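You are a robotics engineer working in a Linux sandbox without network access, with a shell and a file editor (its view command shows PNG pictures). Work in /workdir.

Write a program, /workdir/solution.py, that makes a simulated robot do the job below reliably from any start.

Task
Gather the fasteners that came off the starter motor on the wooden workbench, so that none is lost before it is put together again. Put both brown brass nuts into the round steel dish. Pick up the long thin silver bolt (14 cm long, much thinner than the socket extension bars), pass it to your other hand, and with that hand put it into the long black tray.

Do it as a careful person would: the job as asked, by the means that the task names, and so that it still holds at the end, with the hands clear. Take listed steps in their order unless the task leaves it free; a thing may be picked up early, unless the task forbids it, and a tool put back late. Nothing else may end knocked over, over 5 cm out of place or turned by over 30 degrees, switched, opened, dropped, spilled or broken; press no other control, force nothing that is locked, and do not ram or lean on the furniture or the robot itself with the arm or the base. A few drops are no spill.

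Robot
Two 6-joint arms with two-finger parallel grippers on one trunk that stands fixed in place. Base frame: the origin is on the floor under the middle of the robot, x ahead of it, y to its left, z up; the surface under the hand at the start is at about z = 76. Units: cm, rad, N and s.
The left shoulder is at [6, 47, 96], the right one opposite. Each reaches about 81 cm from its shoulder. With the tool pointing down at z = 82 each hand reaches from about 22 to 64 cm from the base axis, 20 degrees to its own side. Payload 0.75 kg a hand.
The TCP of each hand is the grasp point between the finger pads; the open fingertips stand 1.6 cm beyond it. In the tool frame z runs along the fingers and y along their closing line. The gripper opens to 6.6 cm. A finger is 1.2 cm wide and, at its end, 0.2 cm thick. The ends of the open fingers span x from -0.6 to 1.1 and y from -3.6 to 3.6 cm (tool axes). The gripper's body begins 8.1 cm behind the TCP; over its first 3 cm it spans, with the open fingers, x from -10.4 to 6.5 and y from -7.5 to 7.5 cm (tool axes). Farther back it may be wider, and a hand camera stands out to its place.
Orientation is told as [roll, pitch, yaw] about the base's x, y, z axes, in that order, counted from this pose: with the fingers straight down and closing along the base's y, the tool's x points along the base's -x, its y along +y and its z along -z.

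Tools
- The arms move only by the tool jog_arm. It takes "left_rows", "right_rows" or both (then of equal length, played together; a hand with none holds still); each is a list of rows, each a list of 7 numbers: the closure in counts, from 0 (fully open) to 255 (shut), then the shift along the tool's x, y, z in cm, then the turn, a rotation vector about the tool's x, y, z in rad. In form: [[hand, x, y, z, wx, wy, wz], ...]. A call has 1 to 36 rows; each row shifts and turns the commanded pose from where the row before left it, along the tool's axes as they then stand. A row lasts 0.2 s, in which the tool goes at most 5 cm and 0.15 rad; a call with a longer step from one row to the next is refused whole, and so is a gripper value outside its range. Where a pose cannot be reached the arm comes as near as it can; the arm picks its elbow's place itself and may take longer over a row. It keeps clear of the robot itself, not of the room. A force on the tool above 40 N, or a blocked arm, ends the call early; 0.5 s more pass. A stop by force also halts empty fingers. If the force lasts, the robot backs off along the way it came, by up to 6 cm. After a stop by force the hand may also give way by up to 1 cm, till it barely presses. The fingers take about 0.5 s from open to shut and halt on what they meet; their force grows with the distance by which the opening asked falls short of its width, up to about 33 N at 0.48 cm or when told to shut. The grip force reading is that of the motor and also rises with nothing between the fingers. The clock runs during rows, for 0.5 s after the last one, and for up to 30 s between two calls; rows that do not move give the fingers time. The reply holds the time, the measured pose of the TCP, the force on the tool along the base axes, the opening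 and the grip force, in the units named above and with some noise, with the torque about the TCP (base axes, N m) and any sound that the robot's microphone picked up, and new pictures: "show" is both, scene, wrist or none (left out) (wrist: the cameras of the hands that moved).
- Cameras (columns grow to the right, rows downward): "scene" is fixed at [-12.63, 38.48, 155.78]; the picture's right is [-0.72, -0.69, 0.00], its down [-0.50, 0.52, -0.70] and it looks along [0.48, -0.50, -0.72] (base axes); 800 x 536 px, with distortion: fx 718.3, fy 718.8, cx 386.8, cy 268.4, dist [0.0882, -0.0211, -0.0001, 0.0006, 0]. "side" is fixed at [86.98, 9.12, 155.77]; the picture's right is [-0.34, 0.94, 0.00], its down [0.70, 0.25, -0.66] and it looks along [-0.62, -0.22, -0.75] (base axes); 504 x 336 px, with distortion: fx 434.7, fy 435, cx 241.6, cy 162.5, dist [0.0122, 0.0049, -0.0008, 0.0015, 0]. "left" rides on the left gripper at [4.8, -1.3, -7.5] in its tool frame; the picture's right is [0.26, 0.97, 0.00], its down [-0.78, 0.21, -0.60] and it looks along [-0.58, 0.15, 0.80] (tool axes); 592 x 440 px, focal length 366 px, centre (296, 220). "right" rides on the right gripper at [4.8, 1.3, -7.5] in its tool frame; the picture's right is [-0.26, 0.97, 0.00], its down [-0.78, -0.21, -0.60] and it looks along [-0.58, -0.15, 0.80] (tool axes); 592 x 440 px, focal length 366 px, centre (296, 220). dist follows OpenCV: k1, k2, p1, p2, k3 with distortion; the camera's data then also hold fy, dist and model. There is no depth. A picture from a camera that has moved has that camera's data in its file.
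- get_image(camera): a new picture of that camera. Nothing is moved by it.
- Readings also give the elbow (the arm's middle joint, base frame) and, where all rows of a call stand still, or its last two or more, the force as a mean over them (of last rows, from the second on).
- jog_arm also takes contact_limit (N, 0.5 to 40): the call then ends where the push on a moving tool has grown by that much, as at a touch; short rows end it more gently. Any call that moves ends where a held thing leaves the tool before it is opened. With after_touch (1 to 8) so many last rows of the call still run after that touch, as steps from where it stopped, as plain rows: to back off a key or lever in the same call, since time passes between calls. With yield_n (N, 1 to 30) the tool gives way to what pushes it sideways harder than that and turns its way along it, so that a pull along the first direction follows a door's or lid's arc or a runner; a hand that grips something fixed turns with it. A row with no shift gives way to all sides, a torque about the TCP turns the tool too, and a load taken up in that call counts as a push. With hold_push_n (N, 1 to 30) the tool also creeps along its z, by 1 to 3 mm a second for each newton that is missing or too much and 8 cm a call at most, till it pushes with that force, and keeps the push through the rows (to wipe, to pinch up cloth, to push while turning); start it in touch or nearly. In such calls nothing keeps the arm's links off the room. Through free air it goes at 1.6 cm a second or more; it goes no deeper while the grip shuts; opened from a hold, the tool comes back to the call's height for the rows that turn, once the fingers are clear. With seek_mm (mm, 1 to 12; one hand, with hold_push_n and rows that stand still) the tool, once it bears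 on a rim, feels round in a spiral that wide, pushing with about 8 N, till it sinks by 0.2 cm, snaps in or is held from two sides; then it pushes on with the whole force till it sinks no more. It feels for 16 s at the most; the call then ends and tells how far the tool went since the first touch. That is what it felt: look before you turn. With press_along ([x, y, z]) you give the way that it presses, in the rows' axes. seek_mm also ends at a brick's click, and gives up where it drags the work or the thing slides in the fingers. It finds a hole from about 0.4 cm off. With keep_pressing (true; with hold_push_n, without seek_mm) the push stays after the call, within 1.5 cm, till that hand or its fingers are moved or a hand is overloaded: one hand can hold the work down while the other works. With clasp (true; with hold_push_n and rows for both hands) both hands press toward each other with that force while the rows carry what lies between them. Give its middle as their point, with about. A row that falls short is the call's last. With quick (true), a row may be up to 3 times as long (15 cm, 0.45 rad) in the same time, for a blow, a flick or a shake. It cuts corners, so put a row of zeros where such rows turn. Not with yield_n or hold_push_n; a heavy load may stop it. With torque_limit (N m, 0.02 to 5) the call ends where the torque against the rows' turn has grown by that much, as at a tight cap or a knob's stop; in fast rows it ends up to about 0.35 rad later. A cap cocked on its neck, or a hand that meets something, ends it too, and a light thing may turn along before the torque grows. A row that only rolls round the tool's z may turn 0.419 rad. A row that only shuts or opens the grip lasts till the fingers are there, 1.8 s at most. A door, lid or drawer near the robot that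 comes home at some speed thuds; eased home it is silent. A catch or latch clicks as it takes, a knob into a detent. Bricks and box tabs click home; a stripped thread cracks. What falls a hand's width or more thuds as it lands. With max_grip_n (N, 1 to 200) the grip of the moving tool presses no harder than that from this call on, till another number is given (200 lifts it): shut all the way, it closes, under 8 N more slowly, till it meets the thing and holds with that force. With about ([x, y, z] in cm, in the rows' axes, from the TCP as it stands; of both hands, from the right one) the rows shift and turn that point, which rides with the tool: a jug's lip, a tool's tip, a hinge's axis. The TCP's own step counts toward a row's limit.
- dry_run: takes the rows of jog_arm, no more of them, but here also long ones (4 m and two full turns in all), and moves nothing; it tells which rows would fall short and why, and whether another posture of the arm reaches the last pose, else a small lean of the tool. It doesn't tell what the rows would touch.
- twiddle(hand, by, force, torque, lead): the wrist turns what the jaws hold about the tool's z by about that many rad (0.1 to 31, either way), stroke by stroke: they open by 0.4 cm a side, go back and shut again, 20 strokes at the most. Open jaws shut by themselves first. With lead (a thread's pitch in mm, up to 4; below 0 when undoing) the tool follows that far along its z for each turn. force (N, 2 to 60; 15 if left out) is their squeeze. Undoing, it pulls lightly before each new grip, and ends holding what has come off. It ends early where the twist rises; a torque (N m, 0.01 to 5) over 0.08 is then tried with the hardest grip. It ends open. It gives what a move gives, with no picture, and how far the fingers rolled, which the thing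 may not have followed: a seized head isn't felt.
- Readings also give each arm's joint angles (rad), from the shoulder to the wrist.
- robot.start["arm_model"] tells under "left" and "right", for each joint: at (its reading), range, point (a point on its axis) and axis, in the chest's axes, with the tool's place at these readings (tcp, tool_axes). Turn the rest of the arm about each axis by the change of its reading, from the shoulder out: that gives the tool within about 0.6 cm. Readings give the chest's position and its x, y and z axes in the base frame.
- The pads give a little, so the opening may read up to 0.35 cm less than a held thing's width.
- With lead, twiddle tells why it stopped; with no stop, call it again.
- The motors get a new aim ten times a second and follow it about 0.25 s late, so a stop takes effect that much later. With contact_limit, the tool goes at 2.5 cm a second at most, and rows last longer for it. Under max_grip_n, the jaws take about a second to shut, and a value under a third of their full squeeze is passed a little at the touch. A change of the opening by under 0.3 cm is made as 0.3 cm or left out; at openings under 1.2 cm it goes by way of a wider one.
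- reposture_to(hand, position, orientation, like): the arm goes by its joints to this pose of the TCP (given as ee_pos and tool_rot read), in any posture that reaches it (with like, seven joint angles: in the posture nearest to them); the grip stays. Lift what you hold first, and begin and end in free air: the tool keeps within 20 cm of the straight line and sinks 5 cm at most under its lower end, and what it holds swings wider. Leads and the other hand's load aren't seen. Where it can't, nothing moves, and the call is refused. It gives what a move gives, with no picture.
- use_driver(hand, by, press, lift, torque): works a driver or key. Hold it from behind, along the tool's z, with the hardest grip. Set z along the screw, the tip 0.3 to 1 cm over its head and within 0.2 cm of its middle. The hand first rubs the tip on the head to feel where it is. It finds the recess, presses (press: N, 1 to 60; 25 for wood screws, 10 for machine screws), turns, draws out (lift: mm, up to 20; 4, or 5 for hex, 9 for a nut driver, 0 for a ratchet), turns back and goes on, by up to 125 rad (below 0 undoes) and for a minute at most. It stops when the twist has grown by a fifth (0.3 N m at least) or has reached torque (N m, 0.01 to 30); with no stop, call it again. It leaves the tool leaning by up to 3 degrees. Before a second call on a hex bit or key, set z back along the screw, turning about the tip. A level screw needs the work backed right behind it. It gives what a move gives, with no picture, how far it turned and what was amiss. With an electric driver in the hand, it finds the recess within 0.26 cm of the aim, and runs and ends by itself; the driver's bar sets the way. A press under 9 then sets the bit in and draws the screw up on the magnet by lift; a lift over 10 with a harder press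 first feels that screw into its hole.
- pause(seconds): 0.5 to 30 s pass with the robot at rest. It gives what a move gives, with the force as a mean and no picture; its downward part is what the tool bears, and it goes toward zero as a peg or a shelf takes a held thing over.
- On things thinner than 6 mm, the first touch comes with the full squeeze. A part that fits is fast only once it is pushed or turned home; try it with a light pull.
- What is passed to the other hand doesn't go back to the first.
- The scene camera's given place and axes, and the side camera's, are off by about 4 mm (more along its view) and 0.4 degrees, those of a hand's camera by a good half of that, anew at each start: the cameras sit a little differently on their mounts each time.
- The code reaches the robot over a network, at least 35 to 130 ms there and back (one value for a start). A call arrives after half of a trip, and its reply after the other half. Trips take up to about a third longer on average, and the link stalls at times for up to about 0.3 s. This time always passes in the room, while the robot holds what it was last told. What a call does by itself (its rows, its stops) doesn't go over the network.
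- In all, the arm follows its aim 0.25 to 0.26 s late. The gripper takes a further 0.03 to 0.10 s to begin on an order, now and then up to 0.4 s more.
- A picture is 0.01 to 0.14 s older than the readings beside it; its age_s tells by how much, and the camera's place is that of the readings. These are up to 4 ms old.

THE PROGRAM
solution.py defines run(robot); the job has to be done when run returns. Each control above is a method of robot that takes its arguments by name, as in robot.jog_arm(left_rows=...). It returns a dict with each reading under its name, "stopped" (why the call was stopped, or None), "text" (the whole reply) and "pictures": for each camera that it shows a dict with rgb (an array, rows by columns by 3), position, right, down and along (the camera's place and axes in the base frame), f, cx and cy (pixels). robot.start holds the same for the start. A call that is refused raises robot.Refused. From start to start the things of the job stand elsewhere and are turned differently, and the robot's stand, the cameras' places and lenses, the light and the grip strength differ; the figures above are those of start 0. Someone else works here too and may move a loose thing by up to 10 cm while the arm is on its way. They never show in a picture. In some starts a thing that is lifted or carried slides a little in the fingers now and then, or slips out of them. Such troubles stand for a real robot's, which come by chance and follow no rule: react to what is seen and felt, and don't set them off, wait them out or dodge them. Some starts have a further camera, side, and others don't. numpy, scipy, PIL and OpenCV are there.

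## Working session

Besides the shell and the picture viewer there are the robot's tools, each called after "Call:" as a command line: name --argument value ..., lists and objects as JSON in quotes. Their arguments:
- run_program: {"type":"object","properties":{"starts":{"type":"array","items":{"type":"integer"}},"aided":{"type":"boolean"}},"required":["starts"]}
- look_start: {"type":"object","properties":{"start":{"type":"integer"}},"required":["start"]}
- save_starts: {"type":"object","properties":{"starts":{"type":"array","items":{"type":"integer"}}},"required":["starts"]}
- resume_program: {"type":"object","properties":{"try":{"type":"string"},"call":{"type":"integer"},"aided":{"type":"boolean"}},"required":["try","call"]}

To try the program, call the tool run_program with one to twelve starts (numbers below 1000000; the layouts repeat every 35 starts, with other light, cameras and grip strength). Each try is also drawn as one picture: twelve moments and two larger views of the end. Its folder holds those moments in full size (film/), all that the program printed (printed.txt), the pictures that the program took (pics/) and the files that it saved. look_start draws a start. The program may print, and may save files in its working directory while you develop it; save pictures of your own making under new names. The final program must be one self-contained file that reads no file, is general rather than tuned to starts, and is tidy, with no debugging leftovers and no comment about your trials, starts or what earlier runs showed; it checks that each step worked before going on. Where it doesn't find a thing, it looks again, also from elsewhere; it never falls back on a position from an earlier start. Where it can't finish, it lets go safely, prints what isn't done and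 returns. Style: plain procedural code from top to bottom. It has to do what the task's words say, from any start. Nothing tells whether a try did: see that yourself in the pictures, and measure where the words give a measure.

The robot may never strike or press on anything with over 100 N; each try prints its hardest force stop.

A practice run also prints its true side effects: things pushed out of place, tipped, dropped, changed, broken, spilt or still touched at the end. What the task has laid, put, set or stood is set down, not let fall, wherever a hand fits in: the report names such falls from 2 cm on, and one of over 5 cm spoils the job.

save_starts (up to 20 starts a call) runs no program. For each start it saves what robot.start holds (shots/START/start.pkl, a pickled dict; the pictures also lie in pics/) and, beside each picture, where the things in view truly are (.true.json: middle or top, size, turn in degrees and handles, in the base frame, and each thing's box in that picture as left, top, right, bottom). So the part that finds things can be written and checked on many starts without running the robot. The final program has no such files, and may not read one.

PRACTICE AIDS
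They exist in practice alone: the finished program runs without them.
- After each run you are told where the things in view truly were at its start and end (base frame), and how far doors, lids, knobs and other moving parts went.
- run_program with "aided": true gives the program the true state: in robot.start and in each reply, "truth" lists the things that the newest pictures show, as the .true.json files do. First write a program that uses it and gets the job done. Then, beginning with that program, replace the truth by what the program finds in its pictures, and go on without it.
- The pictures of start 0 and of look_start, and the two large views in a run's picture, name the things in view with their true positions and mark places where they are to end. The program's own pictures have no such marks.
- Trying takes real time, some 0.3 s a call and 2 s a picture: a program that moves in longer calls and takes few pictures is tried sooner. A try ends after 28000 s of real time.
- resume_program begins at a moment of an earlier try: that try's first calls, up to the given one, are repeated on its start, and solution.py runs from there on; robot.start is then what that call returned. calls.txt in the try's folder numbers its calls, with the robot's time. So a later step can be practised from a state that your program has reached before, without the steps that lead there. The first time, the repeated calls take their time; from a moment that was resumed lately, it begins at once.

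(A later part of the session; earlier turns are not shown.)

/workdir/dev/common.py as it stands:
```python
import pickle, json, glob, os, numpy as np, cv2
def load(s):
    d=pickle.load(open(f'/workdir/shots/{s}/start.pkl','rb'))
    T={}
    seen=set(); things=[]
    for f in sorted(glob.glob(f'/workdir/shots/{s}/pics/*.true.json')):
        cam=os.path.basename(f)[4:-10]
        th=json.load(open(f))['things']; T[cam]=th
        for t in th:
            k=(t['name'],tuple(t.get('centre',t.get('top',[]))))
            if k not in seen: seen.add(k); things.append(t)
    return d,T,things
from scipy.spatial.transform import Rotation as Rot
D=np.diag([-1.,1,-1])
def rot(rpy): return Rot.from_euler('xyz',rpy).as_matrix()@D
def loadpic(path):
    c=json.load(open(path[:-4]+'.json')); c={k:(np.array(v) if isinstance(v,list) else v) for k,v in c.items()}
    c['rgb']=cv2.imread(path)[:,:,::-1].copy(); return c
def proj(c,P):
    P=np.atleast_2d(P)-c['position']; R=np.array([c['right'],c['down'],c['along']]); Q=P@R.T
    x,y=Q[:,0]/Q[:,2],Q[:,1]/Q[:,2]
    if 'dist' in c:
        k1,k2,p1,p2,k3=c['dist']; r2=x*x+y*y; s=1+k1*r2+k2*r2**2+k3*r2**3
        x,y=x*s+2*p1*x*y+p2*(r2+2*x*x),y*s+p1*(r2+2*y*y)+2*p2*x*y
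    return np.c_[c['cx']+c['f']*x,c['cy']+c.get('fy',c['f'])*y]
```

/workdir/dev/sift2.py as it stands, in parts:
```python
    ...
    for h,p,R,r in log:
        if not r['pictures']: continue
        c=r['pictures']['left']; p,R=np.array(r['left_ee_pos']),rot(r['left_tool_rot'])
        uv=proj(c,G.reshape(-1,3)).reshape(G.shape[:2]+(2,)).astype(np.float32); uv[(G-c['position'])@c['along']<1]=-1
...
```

View /workdir/dev/a.png

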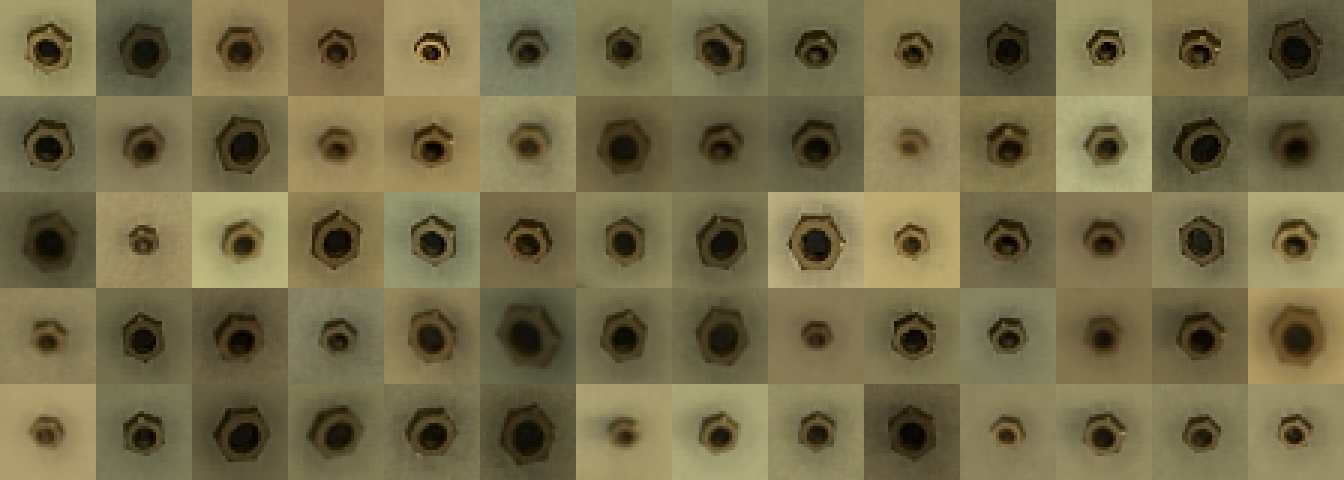

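```bash
cd /workdir; cat > dev/p1_motion.py <<'E'
"""Put both brass nuts into the steel dish, then pass the long bolt from the left hand to the
right and lay it into the black tray. Units: cm and rad, in the robot's base frame."""
from itertools import combinations, product
from types import SimpleNamespace

import cv2
import numpy as np
from scipy import ndimage
from scipy.optimize import least_squares
from scipy.spatial.transform import Rotation

HANDS = ("left", "right")
SIDE = {"left": 1, "right": -1}
UP = np.array([0.0, 0.0, 1.0])
DOWN = np.diag([-1.0, 1.0, -1.0])    # tool axes with the fingers straight down

# The things of the job.
BENCH = 76.0
AREA = (21.0, 66.0, -66.0, 46.0)     # x and y bounds of the part of the bench that is searched
NUT_Z = BENCH + 0.3
BOLT_Z, BOLT_LENGTH = BENCH + 0.3, 14.0
DISH_RADIUS, DISH_RIM, DISH_FLOOR = 7.4, BENCH + 4.2, BENCH + 1.4
TRAY_HALF, TRAY_RIM, TRAY_FLOOR = np.array([12.5, 6.5]), BENCH + 5.6, BENCH + 0.4

# The robot.
OPEN = 6.6
TIP = np.array([0.55, 0.0, 1.6])     # middle between the finger ends, in tool axes
REACH = 59.3                         # from shoulder to wrist, short of the stretched arm
JOINT_LOW = np.array([-3.0, -1.5, 0.3, -2.9, 0.3, -2.9])
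JOINT_HIGH = np.array([3.0, 1.36, 2.7, 2.9, 2.1, 2.9])
SHOULDER_LAG = 0.012                 # the shoulder stays put until its command leads by this


class Trouble(Exception):
    """A step didn't work; the job looks round and tries it again."""


# ---------------------------------------------------------------- geometry

def turn(vector):
    return Rotation.from_rotvec(vector).as_matrix()


def turn_between(a, b):
    """Rotation vector, in the axes a, that takes the axes a to the axes b."""
    return Rotation.from_matrix(a.T @ b).as_rotvec()


def about_z(angle):
    c, s = np.cos(angle), np.sin(angle)
    return np.array([[c, -s, 0], [s, c, 0], [0, 0, 1]])


def about_y(angle):
    c, s = np.cos(angle), np.sin(angle)
    return np.array([[c, 0, s], [0, 1, 0], [-s, 0, c]])


def tool_axes(yaw, pitch=0.0, roll=0.0):
    """Fingers down, then leaned forward by pitch and to the left by roll, then turned by yaw."""
    return about_z(yaw) @ turn([roll, 0, 0]) @ about_y(-pitch) @ DOWN


def unit(vector):
    return vector / np.linalg.norm(vector)


def heading(vector):
    return np.arctan2(vector[1], vector[0])


def level(angle):
    return np.array([np.cos(angle), np.sin(angle), 0.0])


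def at_height(point, z):
    return np.array([point[0], point[1], z])


def gap(a, b):
    return np.hypot(a[0] - b[0], a[1] - b[1])


def wrap(angle, period):
    return (angle + period / 2) % period - period / 2


def forward(arm, q):
    """TCP and tool axes for the joint angles q."""
    upper = about_z(q[0]) @ about_y(q[1])
    fore = upper @ about_y(q[2])
    axes = fore @ about_z(q[3]) @ about_y(q[4]) @ about_z(q[5])
    return arm.shoulder + np.c_[upper[:, 2], fore[:, 2], axes[:, 2]] @ arm.links, axes


def inverse(arm, tcp, axes):
    """Joint angles, elbow up, for a TCP and tool axes."""
    upper, fore, hand = arm.links
    wrist = tcp - hand * axes[:, 2] - arm.shoulder
    bend = np.arccos(np.clip((wrist @ wrist - upper**2 - fore**2) / (2 * upper * fore), -1, 1))
    lean = (np.arctan2(np.hypot(*wrist[:2]), wrist[2])
            - np.arctan2(fore * np.sin(bend), upper + fore * np.cos(bend)))
    rest = (about_z(heading(wrist)) @ about_y(lean + bend)).T @ axes
    return np.array([heading(wrist), lean, bend, np.arctan2(rest[1, 2], rest[0, 2]),
                     np.arccos(np.clip(rest[2, 2], -1, 1)), np.arctan2(rest[2, 1], -rest[2, 0])])


def stretch(arm, tip, axes):
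    """Distance from the shoulder to the wrist with the finger ends at tip."""
    return np.linalg.norm(tip - axes @ TIP - arm.links[2] * axes[:, 2] - arm.shoulder)


def reaches(arm, tip, axes, spare=0.0):
    if stretch(arm, tip, axes) > REACH - spare:
        return False
    q = inverse(arm, tip - axes @ TIP, axes)
    return bool(np.all(q > JOINT_LOW) and np.all(q < JOINT_HIGH))


# ---------------------------------------------------------------- moving the arms

def make_arm(robot, hand):
    """All that is kept about one arm. offsets turn read joint angles into true ones."""
    start = robot.start
    model = start["arm_model"][hand]
    chain = np.array([model["point"][1], model["point"][3], model["point"][5], model["tcp"]])
    arm = SimpleNamespace(robot=robot, hand=hand, shoulder=start["chest position"] + chain[0],
                          links=np.linalg.norm(np.diff(chain, axis=0), axis=1),
                          offsets=np.zeros(6), closure=0, bench_colour=None)
    take_readings(arm, start)
    arm.command = arm.joints
    tcp, axes = forward(arm, arm.joints)
    picture = start["pictures"][hand]
    arm.camera_place = (picture["position"] - tcp) @ axes
    arm.camera_axes = np.array([picture["right"], picture["down"], picture["along"]]) @ axes
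    return arm


def take_readings(arm, reply):
    axes = Rotation.from_euler("xyz", reply[arm.hand + "_tool_rot"]).as_matrix() @ DOWN
    arm.joints = inverse(arm, np.array(reply[arm.hand + "_ee_pos"]), axes)
    arm.opening = reply[arm.hand + "_gripper_width"]
    arm.reply = reply


def pose(arm):
    """Where the finger ends truly are, and the tool's true axes."""
    tcp, axes = forward(arm, arm.joints + arm.offsets)
    return tcp + axes @ TIP, axes


def play(arm, rows, show=False):
    """Run rows. A call that ends early leaves the command unknown, so it is set anew."""
    rows = [[int(arm.closure)] + [float(v) for v in row] for row in rows]
    while rows:
        part, rows = rows[:36], rows[36:]
        extra = {"show": "wrist"} if show and not rows else {}
        reply = arm.robot.jog_arm(**{arm.hand + "_rows": part}, **extra)
        take_readings(arm, reply)
        if reply["stopped"]:
            arm.command = arm.joints
            try:
                take_readings(arm, arm.robot.reposture_to(
                    hand=arm.hand, position=reply[arm.hand + "_ee_pos"],
                    orientation=reply[arm.hand + "_tool_rot"]))
            except arm.robot.Refused:
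                pass
            raise Trouble(reply["stopped"])


def command(arm, goal, step):
    """Lead the command to the joint angles goal: the TCP in a straight line, starting and ending
    gently, and the tool turning the way the joints allow."""
    begin = arm.command
    first, axes = forward(arm, begin)
    last, last_axes = forward(arm, goal)
    angle = max(np.abs(goal - begin).max(), np.linalg.norm(turn_between(axes, last_axes)))
    count = int(np.ceil(max(np.linalg.norm(last - first) / step, angle / 0.09, 1e-6)))
    shares = np.r_[0.5, np.ones(count - 1), 0.5] if count > 1 else np.ones(1)
    rows, tcp = [], first
    for share in np.cumsum(shares) / shares.sum():
        next_tcp = first + share * (last - first)
        next_axes = forward(arm, begin + share * (goal - begin))[1]
        rows.append(np.r_[(next_tcp - tcp) @ axes, turn_between(axes, next_axes)])
        tcp, axes = next_tcp, next_axes
    arm.command = goal
    play(arm, rows)


def move(arm, tip, axes, within=None, step=3.0):
    """Bring the finger ends to tip. The joints trail their command because of friction, so the
    command is given a lead; with within, it is corrected until they are that near."""
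    if not reaches(arm, tip, axes, spare=-0.6):
        raise Trouble(f"the {arm.hand} hand can't reach {np.round(tip, 1)}")
    goal = inverse(arm, tip - axes @ TIP, axes) - arm.offsets
    for _ in range(7 if within else 1):
        need, lead = goal - arm.joints, arm.command - arm.joints
        if np.abs(need).max() > 0.15:
            lead = np.zeros(6)
        if abs(need[1]) > 0.002 and lead[1] * np.sign(need[1]) < SHOULDER_LAG:
            lead[1] = SHOULDER_LAG * np.sign(need[1])
        command(arm, goal + lead, step)
        if within and np.linalg.norm(pose(arm)[0] - tip) < within:
            break


def set_opening(arm, opening):
    arm.closure = round(255 * (1 - opening / OPEN))
    play(arm, np.zeros((3, 6)))
E
cat > dev/cover.py <<'E'
import sys; sys.path.insert(0,'/workdir/dev')
from common import load
from p1_motion import *
d,T,th=load(0); rb=SimpleNamespace(start=d); A={h:make_arm(rb,h) for h in HANDS}
mask=np.full((440,592),1,np.uint8)
cv2.fillPoly(mask,[np.array([(190,85),(190,145),(20,440),(0,440),(0,85)]),np.array([(420,148),(392,193),(440,440),(592,440),(592,235)])],0)
mask[[0,-1]]=0; mask[:,[0,-1]]=0; mask=cv2.erode(mask,np.ones((17,17))); MK={'left':mask,'right':mask[:,::-1]}
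def pix(h,q,P):
    a=A[h]; p,R=forward(a,q); Q=((np.atleast_2d(P)-p)@R-a.camera_place)@a.camera_axes.T
    u=Q[:,:2]/Q[:,2:]*366.3+[296,220]; i=np.clip(u,0,[591,439]).astype(int)
    return u,(MK[h][i[:,1],i[:,0]]>0)&(Q[:,2]>1)&(np.linalg.norm(Q,axis=1)<55)
POSES=[('left',(27,30,101),0,0),('left',(38,27,99),-65,0),('left',(27,14,103),0,-8),('left',(27,1,99),10,0),
       ('right',(27,-42,101),0,0),('right',(27,-24,103),0,-8),('right',(27,-4,100),0,0),('right',(36,-12,97),70,5),('right',(29,2,95),25,8)]
Q=[]
for h,t,yaw,pit in POSES:
    R=tool_axes(np.radians(yaw),np.radians(pit)); t=np.array(t,float); print(h,t,reaches(A[h],t,R),stretch(A[h],t,R).round(1)); Q.append((h,inverse(A[h],t-R@TIP,R)))
xs=np.arange(21,66,2.); ys=np.arange(46,-66,-1.5); G=np.array([[x,y,76.3] for x in xs[::-1] for y in ys])
for hs in(['left'],['right'],HANDS):
    C=sum(pix(h,q,G)[1].astype(int) for h,q in Q if h in hs).reshape(len(xs),-1)
    if len(hs)==2: print('\n'.join(f'{x:3.0f} '+''.join(str(v) if v else '.' for v in r) for x,r in zip(xs[::-1],C)))
out=[]
for s in range(35):
    d,T,th=load(s); g=lambda n:[np.array(t['centre']) for t in th if t['name']==n]
    b=g('5 mm through bolt')[0]; Lm=g('terminal nut')+[b+[7,0,0],b-[7,0,0],at_height(g('steel parts dish')[0],80.2)]
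    n=12+2*len(Lm); J=[np.c_[np.diag(1/np.radians([2,1,1,4,2,2]*2)),np.zeros((12,n-12))]]
    for h,q in Q:
        o=0 if h=='left' else 6
        for k,P in enumerate(Lm):
            u,ok=pix(h,q,P)
            if not ok[0]: continue
            j=np.zeros((2,n))
            for i in range(6): j[:,o+i]=(pix(h,q+1e-4*np.eye(6)[i],P)[0]-u)[0]/1e-4
            for i in range(2): j[:,12+2*k+i]=(pix(h,q,P+1e-3*np.eye(3)[i])[0]-u)[0]/1e-3
            J.append(j/(2.5 if k==4 else 1.0))
    J=np.vstack(J); C=np.linalg.inv(J.T@J); out.append(np.degrees(np.sqrt(np.diag(C)[:12])))
print(np.median(out,0).round(2)); print(np.max(out,0).round(2))
E
python3 dev/cover.py
```

```text
left [ 27.  30. 101.] True 38.2
left [38. 27. 99.] True 45.4
left [ 27.  14. 103.] True 49.9
left [27.  1. 99.] True 56.4
right [ 27. -42. 101.] True 34.6
right [ 27. -24. 103.] True 43.9
right [ 27.  -4. 100.] True 54.5
right [ 36. -12.  97.] True 50.2
right [29.  2. 95.] True 56.1
 65 .....112222111122223345566544444432211122211111111111111111111111..........
 63 .11111222222133333555555666555554421123333222111112222221111111111111......
 61 111111222234333345555555566655554431123333322222112222222221111111111111...
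 59 11111222334433445556555556666554443211333333222222122222222221111111111111.
 57 111112333334544555555555556666544432213333333222211222222222222111111111111
 55 11112233333444455565555555666654433222233333322211112222222222211111111111.
 53 1111222333334456665555555556665553222323333334221111222222222211111111111..
 51 111112223333355666555555555665555432233233344221111112222222221111111111...
 49 11111122333334556555555555556555543333323344421111111222222221111111111....
 47 1111111123334445545555555555555554333333344421111111112222221111111111.....
 45 .111111112334444444555555555455553333344344311111111112222211111111111.....
 43 ..1111111123444433445555555445555433444433311111111111122211111111111......
 41 ..111111111344443334445555544455544444444231111111111112211111111111.......
 39 ..111111111244443333445555444544433333332322111111111112211111111111.......
 37 ..111111111224443334443455433444443333433322222111111123211111111111.......
 35 ..111111111112332224344555322444443444333321222233332233111111111111....111
 33 222211111111122333343555554333345666543311223333333333321111111112222221111
 31 222222233333334455555434444344455555432222222222333333222222222222222211111
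 29 222222223333333443444433222233345543322222222222222222222222222222222111111
 27 122222222233222222233332222222331211122222222222222211111122222222221111111
 25 112222211111222222223333222111111.....1111222222221111111111111222211111111
 23 11.11111111112222222232221..1111...........11111211111111111111111..1111111
 21 ....1111111111122111112....1111......................111111111111........1.
[0.44 0.45 0.62 0.27 0.5  0.38 0.34 0.46 0.8  0.28 0.62 0.47]
[0.59 0.49 0.79 0.39 0.69 0.81 0.52 0.5  0.83 0.38 0.7  0.88]
```

```bash
cd /workdir; cat > dev/wrap.py <<'E'


# ---- development only: record every reply
import pickle as _pickle, traceback as _tb
class _Rec:
    def __init__(s, r): s.r = r; s.start = r.start; s.Refused = r.Refused; s.log = [('start', {}, r.start)]
    def __getattr__(s, n):
        f = getattr(s.r, n)
        def g(**kw):
            out = f(**kw); s.log.append((n, kw, out)); return out
        return g
_run = run
def run(robot):
    np.set_printoptions(precision=2, suppress=True, linewidth=200)
    rec = _Rec(robot)
    try: _run(rec)
    except Exception: _tb.print_exc(); print(_tb.format_exc())
    _pickle.dump(rec.log, open('log.pkl', 'wb'))
    print('\n' + '.' * 1500)
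E
cat dev/p1_motion.py > solution.py; cat >> solution.py <<'E'
POSES=[('left',(27,30,101),0,0),('left',(27,14,103),0,-8),('left',(27,1,99),10,0),('left',(38,27,99),-65,0),
       ('right',(27,-24,103),0,-8),('right',(27,-4,100),0,0),('right',(29,2,95),25,8),('right',(36,-12,97),70,5),('right',(27,-42,101),0,0)]
def run(robot):
    A={h:make_arm(robot,h) for h in HANDS}
    move(A['right'],np.array([27,-42,101.]),DOWN)
    for h,t,yaw,pit in POSES:
        a=A[h]; take_readings(a,robot.pause(seconds=0.5)) if 0 else None
        move(a,np.array(t,float),tool_axes(np.radians(yaw),np.radians(pit))); play(a,np.zeros((2,6)),show=True)
        print(h,'err',pose(a)[0]-t,'lag',(a.command-a.joints)*1000)
    rng=np.random.default_rng(0)
    for h in HANDS:
        a=A[h]; t=np.array([38,SIDE[h]*12,90.]); 
        for i in range(5):
            n=len(robot.log); move(a,t,DOWN,within=0.1); print(h,len(robot.log)-n,'err',pose(a)[0]-t,'lag',(a.command-a.joints)*1000); t=t+rng.normal(0,0.5,3)
        r=a.reply; r=robot.reposture_to(hand=h,position=r[h+'_ee_pos'],orientation=r[h+'_tool_rot']); a.command=a.joints; take_readings(a,r)
        for dz in(1.5,-1.5):
            move(a,t+[0,0,dz],DOWN); print('after reposture lag',(a.command-a.joints)*1000)
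        move(a,np.array([30,SIDE[h]*35,101.]),DOWN)
E
cat dev/wrap.py >> solution.py
```

```text
(no output)
```

Call:
run_program --starts '[11,13,15,24,47,61]'

```text
start 11: the program ran to its end; ended at 89 s after 74 calls; force stops 0; side effects: none; picture: runs/007_start11/film.png
truly, at the start (base frame, cm): terminal nut middle [40.1, 26.2, 76.3], turned -160.0 degrees; steel parts dish middle [42.0, 1.5, 78.1], turned 132.0 degrees; terminal nut middle [53.3, 20.3, 76.3], turned -81.0 degrees; 5 mm through bolt middle [40.0, 14.0, 76.3], turned -90.0 degrees; black tray top [38.7, -27.5, 76.4], turned -23.0 degrees; parts tray middle [38.7, -27.5, 78.8], turned -23.0 degrees; pinion middle [58.2, 23.9, 81.4], turned to 0.0 degrees (shut 0.0, open 360.0); left case latch middle [55.8, -16.7, 76.5], turned to 0.0 degrees (shut -90.0, open 0.0); swivel adapter middle [62.0, -15.6, 78.0], turned -180.0 degrees; swivel block middle [62.0, -16.5, 78.0], turned to -0.0 degrees (shut -40.0, open 40.0); swivel adapter's drive middle [62.0, -17.5, 78.0], turned to 0.0 degrees (shut -40.0, open 40.0); starter motor middle [67.7, 17.6, 79.6], turned -117.0 degrees; tee bar head middle [64.5, -20.4, 77.9], slid to -0.0 (shut -4.9, open 4.9); sliding tee bar middle [64.8, -20.4, 78.0], turned -180.0 degrees; long extension bar middle [66.8, -21.8, 78.0], turned 0.0 degrees; drive adapter middle [69.7, -11.5, 76.9], turned -112.0 degrees
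truly, at the end (base frame, cm): terminal nut middle [40.1, 26.2, 76.3], turned -160.0 degrees; steel parts dish middle [42.0, 1.5, 78.1], turned 132.0 degrees; terminal nut middle [53.3, 20.3, 76.3], turned -81.0 degrees; 5 mm through bolt middle [40.0, 14.0, 76.3], turned -90.0 degrees; black tray top [38.7, -27.5, 76.4], turned -23.0 degrees; parts tray middle [38.7, -27.5, 78.8], turned -23.0 degrees; right case latch middle [55.8, -36.0, 76.5], turned to 0.0 degrees (shut -90.0, open 0.0); pinion middle [58.2, 23.9, 81.4], turned to 0.0 degrees (shut 0.0, open 360.0); left case latch middle [55.8, -16.7, 76.5], turned to 0.0 degrees (shut -90.0, open 0.0); swivel adapter's drive middle [62.0, -17.5, 78.0], turned to 0.0 degrees (shut -40.0, open 40.0); swivel block middle [62.0, -16.5, 78.0], turned to -0.0 degrees (shut -40.0, open 40.0); swivel adapter middle [62.0, -15.6, 78.0], turned -180.0 degrees; tee bar head middle [64.5, -20.4, 77.9], slid to -0.0 (shut -4.9, open 4.9); sliding tee bar middle [64.8, -20.4, 78.0], turned -180.0 degrees; 12 mm deep socket middle [68.3, -34.7, 78.1], turned 0.0 degrees; starter motor middle [67.7, 17.6, 79.6], turned -117.0 degrees
truly, parts that move: pinion turns from 0 (shut) to 360 (open) degrees: 0 at the start, 0 to 0 on the way, 0 at the end; left case latch turns from -90 (shut) to 0 (open) degrees: 0 at the start, 0 to 0 on the way, 0 at the end; swivel block turns from -40 (shut) to 40 (open) degrees: -0 at the start, -0 to -0 on the way, -0 at the end; swivel adapter's drive turns from -40 (shut) to 40 (open) degrees: 0 at the start, 0 to 0 on the way, 0 at the end; tee bar head slides from -49 (shut) to 49 (open) mm: -0 at the start, -0 to -0 on the way, -0 at the end; right case latch turns from -90 (shut)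 to 0 (open) degrees: 0 at the start, 0 to 0 on the way, 0 at the end
3.96 -32.55   7.26  -4.76   4.95   8.22]
left 7 err [-0.34  0.08 -0.05] lag [  3.63 -35.36   7.76  -2.77  -4.67   1.26]
left 6 err [ 0.04 -0.01 -0.05] lag [ -1.99 -39.39  14.03  -3.81  -6.95   3.83]
left 6 err [ 0.09 -0.03 -0.01] lag [ -1.19 -31.92  -1.11  -6.68  -3.3    0.33]
left 7 err [ 0.09  0.03 -0.02] lag [ -2.58 -18.72   0.5   -4.49  -7.86   0.17]
after reposture lag [ -4.2  -46.67   3.18   1.57   2.06  -8.86]
after reposture lag [ -2.3  -44.84   9.41   1.25 -12.4   -1.86]
right 7 err [ 0.01 -0.03  0.08] lag [ -0.8  -27.33   2.78  -1.25  -0.52   2.59]
right 2 err [ 0.04 -0.07 -0.01] lag [  3.88 -22.19   1.84  -3.21   1.72   1.82]
right 2 err [0.06 0.01 0.  ] lag [  5.18  16.42 -11.61  -1.92   6.45   2.77]
right 2 err [ 0.06 -0.06  0.04] lag [ 0.64 13.18 -4.71 -5.01 -2.79  4.07]
right 2 err [ 0.07  0.05 -0.02] lag [-2.2  14.94 -8.47 -3.59 -2.23 -3.16]
after reposture lag [  1.84 -48.89  -4.55   0.98  -0.62  -0.98]
after reposture lag [  3.96 -46.91   7.87  -1.21 -12.86   3.82]

...................................................................................................................................................................................................................................................................................................................................................................................................................................................................................................................................................................................................................................................................................................................................................................................................................................................................................................................................................................................................................................................................................................................................................................................................................................................................................................................................................................................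.........................................................................................................................................................................

start 13: the program ran to its end; ended at 104 s after 89 calls; force stops 0; side effects: none; picture: runs/007_start13/film.png
truly, at the start (base frame, cm): terminal nut middle [52.0, 15.1, 76.3], turned -63.0 degrees; steel parts dish middle [31.4, -14.2, 78.1], turned 141.0 degrees; terminal nut middle [52.1, 18.4, 76.3], turned 80.0 degrees; 5 mm through bolt middle [40.0, 4.0, 76.3], turned -90.0 degrees; black tray top [36.1, -37.4, 76.4], turned 165.0 degrees; parts tray middle [36.1, -37.4, 78.8], turned 165.0 degrees; left case latch middle [55.8, -26.7, 76.5], turned to 0.0 degrees (shut -90.0, open 0.0); pinion middle [58.2, 13.9, 81.4], turned to 0.0 degrees (shut 0.0, open 360.0); swivel adapter middle [62.0, -25.6, 78.0], turned -180.0 degrees; swivel block middle [62.0, -26.5, 78.0], turned to -0.0 degrees (shut -40.0, open 40.0); swivel adapter's drive middle [62.0, -27.5, 78.0], turned to 0.0 degrees (shut -40.0, open 40.0); tee bar head middle [64.5, -30.4, 77.9], slid to -0.0 (shut -4.9, open 4.9); sliding tee bar middle [64.8, -30.4, 78.0], turned 180.0 degrees; starter motor middle [67.7, 7.6, 79.6], turned -117.0 degrees; drive adapter middle [69.7, -21.5, 76.9], turned -112.0 degrees; long extension bar middle [66.8, -31.8, 78.0], turned 0.0 degrees
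truly, at the end (base frame, cm): terminal nut middle [52.0, 15.1, 76.3], turned -63.0 degrees; steel parts dish middle [31.4, -14.2, 78.1], turned 141.0 degrees; terminal nut middle [52.1, 18.4, 76.3], turned 80.0 degrees; 5 mm through bolt middle [40.0, 4.0, 76.3], turned -90.0 degrees; black tray top [36.1, -37.4, 76.4], turned 165.0 degrees; parts tray middle [36.1, -37.4, 78.8], turned 165.0 degrees; left case latch middle [55.8, -26.7, 76.5], turned to 0.0 degrees (shut -90.0, open 0.0); right case latch middle [55.8, -46.0, 76.5], turned to 0.0 degrees (shut -90.0, open 0.0); swivel adapter's drive middle [62.0, -27.5, 78.0], turned to 0.0 degrees (shut -40.0, open 40.0); pinion middle [58.2, 13.9, 81.4], turned to 0.0 degrees (shut 0.0, open 360.0); swivel block middle [62.0, -26.5, 78.0], turned to -0.0 degrees (shut -40.0, open 40.0); swivel adapter middle [62.0, -25.6, 78.0], turned -180.0 degrees; tee bar head middle [64.5, -30.4, 77.9], slid to -0.0 (shut -4.9, open 4.9); sliding tee bar middle [64.8, -30.4, 78.0], turned 180.0 degrees; long extension bar middle [66.8, -31.8, 78.0], turned 0.0 degrees
truly, parts that move: left case latch turns from -90 (shut) to 0 (open) degrees: 0 at the start, 0 to 0 on the way, 0 at the end; pinion turns from 0 (shut) to 360 (open) degrees: 0 at the start, 0 to 0 on the way, 0 at the end; swivel block turns from -40 (shut) to 40 (open) degrees: -0 at the start, -0 to -0 on the way, -0 at the end; swivel adapter's drive turns from -40 (shut) to 40 (open) degrees: 0 at the start, 0 to 0 on the way, 0 at the end; tee bar head slides from -49 (shut) to 49 (open) mm: -0 at the start, -0 to -0 on the way, -0 at the end; right case latch turns from -90 (shut) to 0 (open) degrees: 0 at the start, 0 to 0 on the way, 0 at the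 end
03  10.73   5.38   1.8   -2.34]
left 7 err [-0.08 -0.1  -0.1 ] lag [  1.12 -30.51  -0.31   2.18   0.28  -2.64]
left 6 err [ 0.02  0.04 -0.08] lag [ -1.07 -26.39   4.11   6.92   2.19  -4.05]
left 7 err [-0.03 -0.01  0.06] lag [ -0.1  -31.72   4.72   4.68  -2.67  -1.53]
left 7 err [ 0.16 -0.06 -0.09] lag [  2.73 -28.66  15.19   0.87 -11.38  -1.67]
after reposture lag [ -2.34 -46.57   6.05   1.47   1.97  -3.89]
after reposture lag [ -2.81 -41.56   2.69   0.48  -8.24  -4.04]
right 2 err [ 0.05  0.04 -0.05] lag [ 0.21  7.29  2.26 -0.4  -8.86  4.33]
right 5 err [ 0.   -0.05 -0.03] lag [  0.02 -14.89   4.43   4.88  -6.98   1.6 ]
right 7 err [ 0.01 -0.23 -0.19] lag [  0.46 -24.95  -2.49  -0.12   3.95  -1.55]
right 7 err [-0.13  0.01  0.04] lag [ -0.27 -28.24   9.75   3.66  -8.87  -1.3 ]
right 7 err [-0.19 -0.03  0.06] lag [ -1.28 -30.29   0.48  -0.61  -1.81  -2.12]
after reposture lag [  3.39 -45.54  -3.73  -2.32   4.83   1.33]
after reposture lag [  4.77 -44.89   6.02  -0.87  -7.02   2.26]

....................................................................................................................................................................................................................................................................................................................................................................................................................................................................................................................................................................................................................................................................................................................................................................................................................................................................................................................................................................................................................................................................................................................................................................................................................................................................................................................................................................................................................................................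........................................................................................................

start 15: the program ran to its end; ended at 93 s after 77 calls; force stops 0; side effects: none; picture: runs/007_start15/film.png
truly, at the start (base frame, cm): terminal nut middle [31.6, -10.1, 76.3], turned -21.0 degrees; steel parts dish middle [44.5, -16.7, 78.1], turned 174.0 degrees; terminal nut middle [43.7, -0.1, 76.3], turned 151.0 degrees; 5 mm through bolt middle [40.0, -6.0, 76.3], turned -90.0 degrees; black tray top [36.0, -49.2, 76.4], turned -41.0 degrees; pinion middle [58.2, 3.9, 81.4], turned to 0.0 degrees (shut 0.0, open 360.0); parts tray middle [36.0, -49.2, 78.8], turned -41.0 degrees; starter motor middle [67.7, -2.4, 79.6], turned -117.0 degrees; left case latch middle [55.8, -36.7, 76.5], turned to 0.0 degrees (shut -90.0, open 0.0); black hex key middle [68.9, -14.3, 76.2], turned 2.0 degrees; swivel adapter's drive middle [62.0, -37.5, 78.0], turned to 0.0 degrees (shut -40.0, open 40.0); swivel block middle [62.0, -36.5, 78.0], turned to -0.0 degrees (shut -40.0, open 40.0); swivel adapter middle [62.0, -35.6, 78.0], turned -180.0 degrees; right case latch middle [55.8, -56.0, 76.5], turned to 0.0 degrees (shut -90.0, open 0.0)
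truly, at the end (base frame, cm): terminal nut middle [31.6, -10.1, 76.3], turned -21.0 degrees; steel parts dish middle [44.5, -16.7, 78.1], turned 174.0 degrees; terminal nut middle [43.7, -0.1, 76.3], turned 151.0 degrees; 5 mm through bolt middle [40.0, -6.0, 76.3], turned -90.0 degrees; black tray top [36.0, -49.2, 76.4], turned -41.0 degrees; parts tray middle [36.0, -49.2, 78.8], turned -41.0 degrees; left case latch middle [55.8, -36.7, 76.5], turned to 0.0 degrees (shut -90.0, open 0.0); swivel adapter middle [62.0, -35.6, 78.0], turned -180.0 degrees; swivel block middle [62.0, -36.5, 78.0], turned to -0.0 degrees (shut -40.0, open 40.0); swivel adapter's drive middle [62.0, -37.5, 78.0], turned to 0.0 degrees (shut -40.0, open 40.0); right case latch middle [55.8, -56.0, 76.5], turned to 0.0 degrees (shut -90.0, open 0.0); tee bar head middle [64.5, -40.4, 77.9], slid to -0.0 (shut -4.9, open 4.9); sliding tee bar middle [64.8, -40.4, 78.0], turned 180.0 degrees; long extension bar middle [66.8, -41.8, 78.0], turned 0.0 degrees
truly, parts that move: pinion turns from 0 (shut) to 360 (open) degrees: 0 at the start, 0 to 0 on the way, 0 at the end; left case latch turns from -90 (shut) to 0 (open) degrees: 0 at the start, 0 to 0 on the way, 0 at the end; swivel adapter's drive turns from -40 (shut) to 40 (open) degrees: 0 at the start, 0 to 0 on the way, 0 at the end; swivel block turns from -40 (shut) to 40 (open) degrees: -0 at the start, -0 to -0 on the way, -0 at the end; right case latch turns from -90 (shut) to 0 (open) degrees: 0 at the start, 0 to 0 on the way, 0 at the end; tee bar head slides from -49 (shut) to 49 (open) mm: -0 at the start, -0 to -0 on the way, -0 at the end
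ag [ 2.41 12.96 -5.83  2.84  4.88 -0.4 ]
left 2 err [-0.03  0.05 -0.08] lag [  1.71   9.86 -10.09   3.26   0.93  -1.23]
left 3 err [ 0.   -0.01  0.04] lag [-5.17 12.31 -3.49  6.03 -1.64 -8.83]
left 7 err [-0.12 -0.05  0.06] lag [-0.73  6.29  0.42  1.86 -3.83  1.74]
left 2 err [ 0.04  0.02 -0.09] lag [ -5.13 -23.49  13.68   7.83  -8.24  -8.25]
after reposture lag [ -2.94 -41.75  -1.26  -0.06   7.75  -5.1 ]
after reposture lag [ -1.23 -36.55   1.12  -1.21  -5.55  -3.01]
right 6 err [ 0.03 -0.05  0.02] lag [ -4.73 -41.82  15.25  11.33  -7.81  -3.84]
right 6 err [ 0.08  0.   -0.06] lag [ -0.02 -33.99  -5.45   6.78  -1.86  -1.63]
right 7 err [-0.01  0.05  0.03] lag [ -1.77 -43.64  16.34   6.71  -6.01  -1.37]
right 7 err [0.06 0.09 0.1 ] lag [ -3.16 -43.46  11.45   6.1  -10.69   0.55]
right 5 err [ 0.01  0.02 -0.  ] lag [  0.26 -42.89  16.83   8.94 -11.62  -0.7 ]
after reposture lag [  0.99 -45.13  -9.74  -0.17   7.53   1.28]
after reposture lag [  1.79 -45.23   1.97  -0.24  -6.9    2.11]

.........................................................................................................................................................................................................................................................................................................................................................................................................................................................................................................................................................................................................................................................................................................................................................................................................................................................................................................................................................................................................................................................................................................................................................................................................................................................................................................................................................................................................................................................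...................................................................................................

start 24: the program ran to its end; ended at 104 s after 88 calls; force stops 0; side effects: none; picture: runs/007_start24/film.png
truly, at the start (base frame, cm): terminal nut middle [50.8, 12.8, 76.3], turned -22.0 degrees; steel parts dish middle [50.0, -3.0, 78.1], turned -90.0 degrees; terminal nut middle [42.5, 20.1, 76.3], turned 87.0 degrees; 5 mm through bolt middle [45.0, 9.0, 76.3], turned -90.0 degrees; black tray top [34.3, -12.2, 76.4], turned 88.0 degrees; parts tray middle [34.3, -12.2, 78.8], turned 88.0 degrees; left case latch middle [60.8, -21.7, 76.5], turned to 0.0 degrees (shut -90.0, open 0.0); swivel adapter middle [67.0, -20.6, 78.0], turned -180.0 degrees; swivel block middle [67.0, -21.5, 78.0], turned to -0.0 degrees (shut -40.0, open 40.0); swivel adapter's drive middle [67.0, -22.5, 78.0], turned to 0.0 degrees (shut -40.0, open 40.0); pinion middle [63.2, 18.9, 81.4], turned to 0.0 degrees (shut 0.0, open 360.0)
truly, at the end (base frame, cm): terminal nut middle [50.8, 12.8, 76.3], turned -22.0 degrees; steel parts dish middle [50.0, -3.0, 78.1], turned -90.0 degrees; terminal nut middle [42.5, 20.1, 76.3], turned 87.0 degrees; 5 mm through bolt middle [45.0, 9.0, 76.3], turned -90.0 degrees; black tray top [34.3, -12.2, 76.4], turned 88.0 degrees; parts tray middle [34.3, -12.2, 78.8], turned 88.0 degrees; right case latch middle [60.8, -41.0, 76.5], turned to 0.0 degrees (shut -90.0, open 0.0); left case latch middle [60.8, -21.7, 76.5], turned to 0.0 degrees (shut -90.0, open 0.0); pinion middle [63.2, 18.9, 81.4], turned to 0.0 degrees (shut 0.0, open 360.0)
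truly, parts that move: left case latch turns from -90 (shut) to 0 (open) degrees: 0 at the start, 0 to 0 on the way, 0 at the end; swivel block turns from -40 (shut) to 40 (open) degrees: -0 at the start, -0 to -0 on the way, -0 at the end; swivel adapter's drive turns from -40 (shut) to 40 (open) degrees: 0 at the start, 0 to 0 on the way, 0 at the end; pinion turns from 0 (shut) to 360 (open) degrees: 0 at the start, 0 to 0 on the way, 0 at the end; right case latch turns from -90 (shut) to 0 (open) degrees: 0 at the start, 0 to 0 on the way, 0 at the end; tee bar head slides from -49 (shut) to 49 (open) mm: -0 at the start, -0 to -0 on the way, -0 at the end
[ -1.69 -30.22  -2.23   1.68  -3.98  -1.14]
left 7 err [-0.18  0.13 -0.39] lag [ 5.98 10.06 -2.48  0.03 -0.47 10.93]
left 7 err [0.01 0.03 0.07] lag [  4.18 -31.26  -4.14  -6.91   0.37   1.92]
left 7 err [-0.02  0.04  0.1 ] lag [ -4.15 -35.54   8.3   -1.95  -7.89   1.27]
left 7 err [-0.08  0.06 -0.14] lag [  2.48 -25.15  -0.97   0.89  -0.85   0.13]
after reposture lag [ -6.26 -48.6    1.8    4.94   2.08  -3.91]
after reposture lag [ -4.15 -47.13   4.04  -0.01  -6.85  -3.14]
right 4 err [ 0.06  0.05 -0.06] lag [  4.17 -23.42   4.83  -1.06  -4.11   4.53]
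right 2 err [-0.01  0.07  0.01] lag [  2.86 -25.11   9.91   0.58  -3.32   4.74]
right 7 err [0.02 0.12 0.07] lag [-2.89 15.15  3.41 -4.73 -4.74 -1.41]
right 6 err [-0.04  0.01 -0.02] lag [  2.67 -22.44   0.01  -1.96   6.1    9.39]
right 7 err [-0.2   0.03 -0.16] lag [ -1.53 -23.66  -9.81  -5.63  -1.06   3.3 ]
after reposture lag [  1.2  -42.7  -11.66   1.2   -1.28   3.39]
after reposture lag [  2.34 -41.12   8.75  -0.1  -14.76   6.95]

............................................................................................................................................................................................................................................................................................................................................................................................................................................................................................................................................................................................................................................................................................................................................................................................................................................................................................................................................................................................................................................................................................................................................................................................................................................................................................................................................................................................................................................................................................................................................................

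start 47: the program ran to its end; ended at 89 s after 73 calls; force stops 0; side effects: none; picture: runs/007_start47/film.png
truly, at the start (base frame, cm): terminal nut middle [39.6, 20.8, 76.3], turned 162.0 degrees; steel parts dish middle [37.4, -19.0, 78.1], turned 153.0 degrees; terminal nut middle [50.8, 12.8, 76.3], turned -162.0 degrees; 5 mm through bolt middle [40.0, 4.0, 76.3], turned -90.0 degrees; black tray top [41.2, -41.4, 76.4], turned -177.0 degrees; pinion middle [58.2, 13.9, 81.4], turned to 0.0 degrees (shut 0.0, open 360.0); starter motor middle [67.7, 7.6, 79.6], turned -117.0 degrees
truly, at the end (base frame, cm): terminal nut middle [39.6, 20.8, 76.3], turned 162.0 degrees; steel parts dish middle [37.4, -19.0, 78.1], turned 153.0 degrees; terminal nut middle [50.8, 12.8, 76.3], turned -162.0 degrees; 5 mm through bolt middle [40.0, 4.0, 76.3], turned -90.0 degrees; black tray top [41.2, -41.4, 76.4], turned -177.0 degrees; parts tray middle [41.2, -41.4, 78.8], turned -177.0 degrees; left case latch middle [55.8, -26.7, 76.5], turned to 0.0 degrees (shut -90.0, open 0.0); right case latch middle [55.8, -46.0, 76.5], turned to 0.0 degrees (shut -90.0, open 0.0); swivel adapter's drive middle [62.0, -27.5, 78.0], turned to 0.0 degrees (shut -40.0, open 40.0); swivel block middle [62.0, -26.5, 78.0], turned to -0.0 degrees (shut -40.0, open 40.0); swivel adapter middle [62.0, -25.6, 78.0], turned -180.0 degrees; pinion middle [58.2, 13.9, 81.4], turned to 0.0 degrees (shut 0.0, open 360.0); tee bar head middle [64.5, -30.4, 77.9], slid to -0.0 (shut -4.9, open 4.9); sliding tee bar middle [64.8, -30.4, 78.0], turned 180.0 degrees; long extension bar middle [66.8, -31.8, 78.0], turned 0.0 degrees
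truly, parts that move: pinion turns from 0 (shut) to 360 (open) degrees: 0 at the start, 0 to 0 on the way, 0 at the end; right case latch turns from -90 (shut) to 0 (open) degrees: 0 at the start, 0 to 0 on the way, 0 at the end; left case latch turns from -90 (shut) to 0 (open) degrees: 0 at the start, 0 to 0 on the way, 0 at the end; swivel adapter's drive turns from -40 (shut) to 40 (open) degrees: 0 at the start, 0 to 0 on the way, 0 at the end; swivel block turns from -40 (shut) to 40 (open) degrees: -0 at the start, -0 to -0 on the way, -0 at the end; tee bar head slides from -49 (shut) to 49 (open) mm: -0 at the start, -0 to -0 on the way, -0 at the end
] lag [  0.51 -26.26   4.12   1.88   0.3   -2.05]
left 2 err [-0.06 -0.01  0.05] lag [ 1.31  7.59 -1.12  2.26 -2.27  3.65]
left 3 err [ 0.04 -0.06 -0.  ] lag [-2.91  6.43 -2.43  1.78 -6.2  -2.44]
left 7 err [ 0.05 -0.01 -0.19] lag [ -1.5  -25.92   8.09  -1.74  -4.97   2.85]
left 1 err [ 0.07 -0.03 -0.05] lag [ -3.4  -27.83   9.54   1.15  -3.01  -1.84]
after reposture lag [ -3.84 -41.45  -1.73   2.28   3.84  -4.64]
after reposture lag [-2.14 -2.76 -0.7   0.5  -2.36 -2.41]
right 2 err [-0.02  0.08 -0.01] lag [ 3.83 11.79 -9.05 -7.07 -1.15  3.87]
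right 3 err [-0.04  0.03  0.06] lag [ -1.38 -33.55  12.15  -2.11  -5.94  -6.78]
right 7 err [ 0.01 -0.09 -0.06] lag [  2.42 -28.1    1.58  -7.49   1.28   2.63]
right 7 err [-0.2  -0.03 -0.15] lag [ -0.38 -29.13  -0.25  -5.1   -1.97   5.13]
right 7 err [ 0.03 -0.03 -0.18] lag [  3.76 -30.48   7.03  -6.19  -3.37   1.6 ]
after reposture lag [  3.47 -46.41  -4.27   0.82   8.96   5.46]
after reposture lag [  3.96 -46.8    4.03  -2.38  -8.79   8.97]

............................................................................................................................................................................................................................................................................................................................................................................................................................................................................................................................................................................................................................................................................................................................................................................................................................................................................................................................................................................................................................................................................................................................................................................................................................................................................................................................................................................................................................................................................................................................................................

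start 61: the program ran to its end; ended at 99 s after 83 calls; force stops 0; side effects: none; picture: runs/007_start61/film.png
truly, at the start (base frame, cm): terminal nut middle [37.5, 12.3, 76.3], turned -71.0 degrees; steel parts dish middle [34.2, -20.7, 78.1], turned 169.0 degrees; terminal nut middle [45.3, -2.2, 76.3], turned 171.0 degrees; 5 mm through bolt middle [40.0, -6.0, 76.3], turned -90.0 degrees; black tray top [35.6, -46.1, 76.4], turned -62.0 degrees; pinion middle [58.2, 3.9, 81.4], turned to 0.0 degrees (shut 0.0, open 360.0); parts tray middle [35.6, -46.1, 78.8], turned -62.0 degrees; starter motor middle [67.7, -2.4, 79.6], turned -117.0 degrees; left case latch middle [55.8, -36.7, 76.5], turned to 0.0 degrees (shut -90.0, open 0.0); swivel adapter middle [62.0, -35.6, 78.0], turned -180.0 degrees; swivel block middle [62.0, -36.5, 78.0], turned to -0.0 degrees (shut -40.0, open 40.0); swivel adapter's drive middle [62.0, -37.5, 78.0], turned to 0.0 degrees (shut -40.0, open 40.0); tee bar head middle [64.5, -40.4, 77.9], slid to -0.0 (shut -4.9, open 4.9); sliding tee bar middle [64.8, -40.4, 78.0], turned 180.0 degrees
truly, at the end (base frame, cm): terminal nut middle [37.5, 12.3, 76.3], turned -71.0 degrees; steel parts dish middle [34.2, -20.7, 78.1], turned 169.0 degrees; terminal nut middle [45.3, -2.2, 76.3], turned 171.0 degrees; 5 mm through bolt middle [40.0, -6.0, 76.3], turned -90.0 degrees; black tray top [35.6, -46.1, 76.4], turned -62.0 degrees; parts tray middle [35.6, -46.1, 78.8], turned -62.0 degrees; left case latch middle [55.8, -36.7, 76.5], turned to 0.0 degrees (shut -90.0, open 0.0); swivel adapter middle [62.0, -35.6, 78.0], turned -180.0 degrees; swivel block middle [62.0, -36.5, 78.0], turned to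 -0.0 degrees (shut -40.0, open 40.0); swivel adapter's drive middle [62.0, -37.5, 78.0], turned to 0.0 degrees (shut -40.0, open 40.0); right case latch middle [55.8, -56.0, 76.5], turned to 0.0 degrees (shut -90.0, open 0.0); tee bar head middle [64.5, -40.4, 77.9], slid to -0.0 (shut -4.9, open 4.9); sliding tee bar middle [64.8, -40.4, 78.0], turned 180.0 degrees; long extension bar middle [66.8, -41.8, 78.0], turned 0.0 degrees
truly, parts that move: pinion turns from 0 (shut) to 360 (open) degrees: 0 at the start, 0 to 0 on the way, 0 at the end; left case latch turns from -90 (shut) to 0 (open) degrees: 0 at the start, 0 to 0 on the way, 0 at the end; swivel block turns from -40 (shut) to 40 (open) degrees: -0 at the start, -0 to -0 on the way, -0 at the end; swivel adapter's drive turns from -40 (shut) to 40 (open) degrees: 0 at the start, 0 to 0 on the way, 0 at the end; tee bar head slides from -49 (shut) to 49 (open) mm: -0 at the start, -0 to -0 on the way, -0 at the end; right case latch turns from -90 (shut) to 0 (open) degrees: 0 at the start, 0 to 0 on the way, 0 at the end
] lag [ -2.65 -22.92  -2.48   7.09   0.94 -10.69]
left 4 err [-0.01 -0.02  0.04] lag [ 0.82 16.77 -6.31 -1.41  6.96 -3.94]
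left 2 err [-0.05 -0.01 -0.01] lag [ 0.09 13.08 -7.52 -3.89  0.45 -5.05]
left 7 err [-0.12  0.1  -0.09] lag [ -1.18 -13.62  -9.27   1.62  -3.64   0.25]
left 7 err [-0.   -0.01 -0.12] lag [-0.12  9.05 -8.78  5.39  4.38 -8.78]
after reposture lag [ -0.93 -44.17   1.55  -2.84   4.9   -0.33]
after reposture lag [ -3.16 -42.45   3.73  -0.24  -5.25  -5.43]
right 7 err [-0.06 -0.08  0.03] lag [ -0.4  -31.92  -5.46   1.45  -4.27  -4.75]
right 2 err [-0.03 -0.01  0.05] lag [  2.14 -29.56   4.75   2.81  -0.62  -2.6 ]
right 6 err [0.   0.01 0.  ] lag [  1.17 -38.53  14.56   6.55  -6.33  -3.61]
right 7 err [-0.08  0.07 -0.05] lag [ -1.66 -35.51   9.67   3.61   1.07  -3.57]
right 7 err [0.27 0.1  0.26] lag [  0.58 -33.17   9.83   7.39  -0.79  -5.18]
after reposture lag [  2.14 -43.75  -7.62   2.92   7.32   5.54]
after reposture lag [  2.39 -44.66   8.98   1.4   -9.73   3.26]

............................................................................................................................................................................................................................................................................................................................................................................................................................................................................................................................................................................................................................................................................................................................................................................................................................................................................................................................................................................................................................................................................................................................................................................................................................................................................................................................................................................................................................................................................................................................................................
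```

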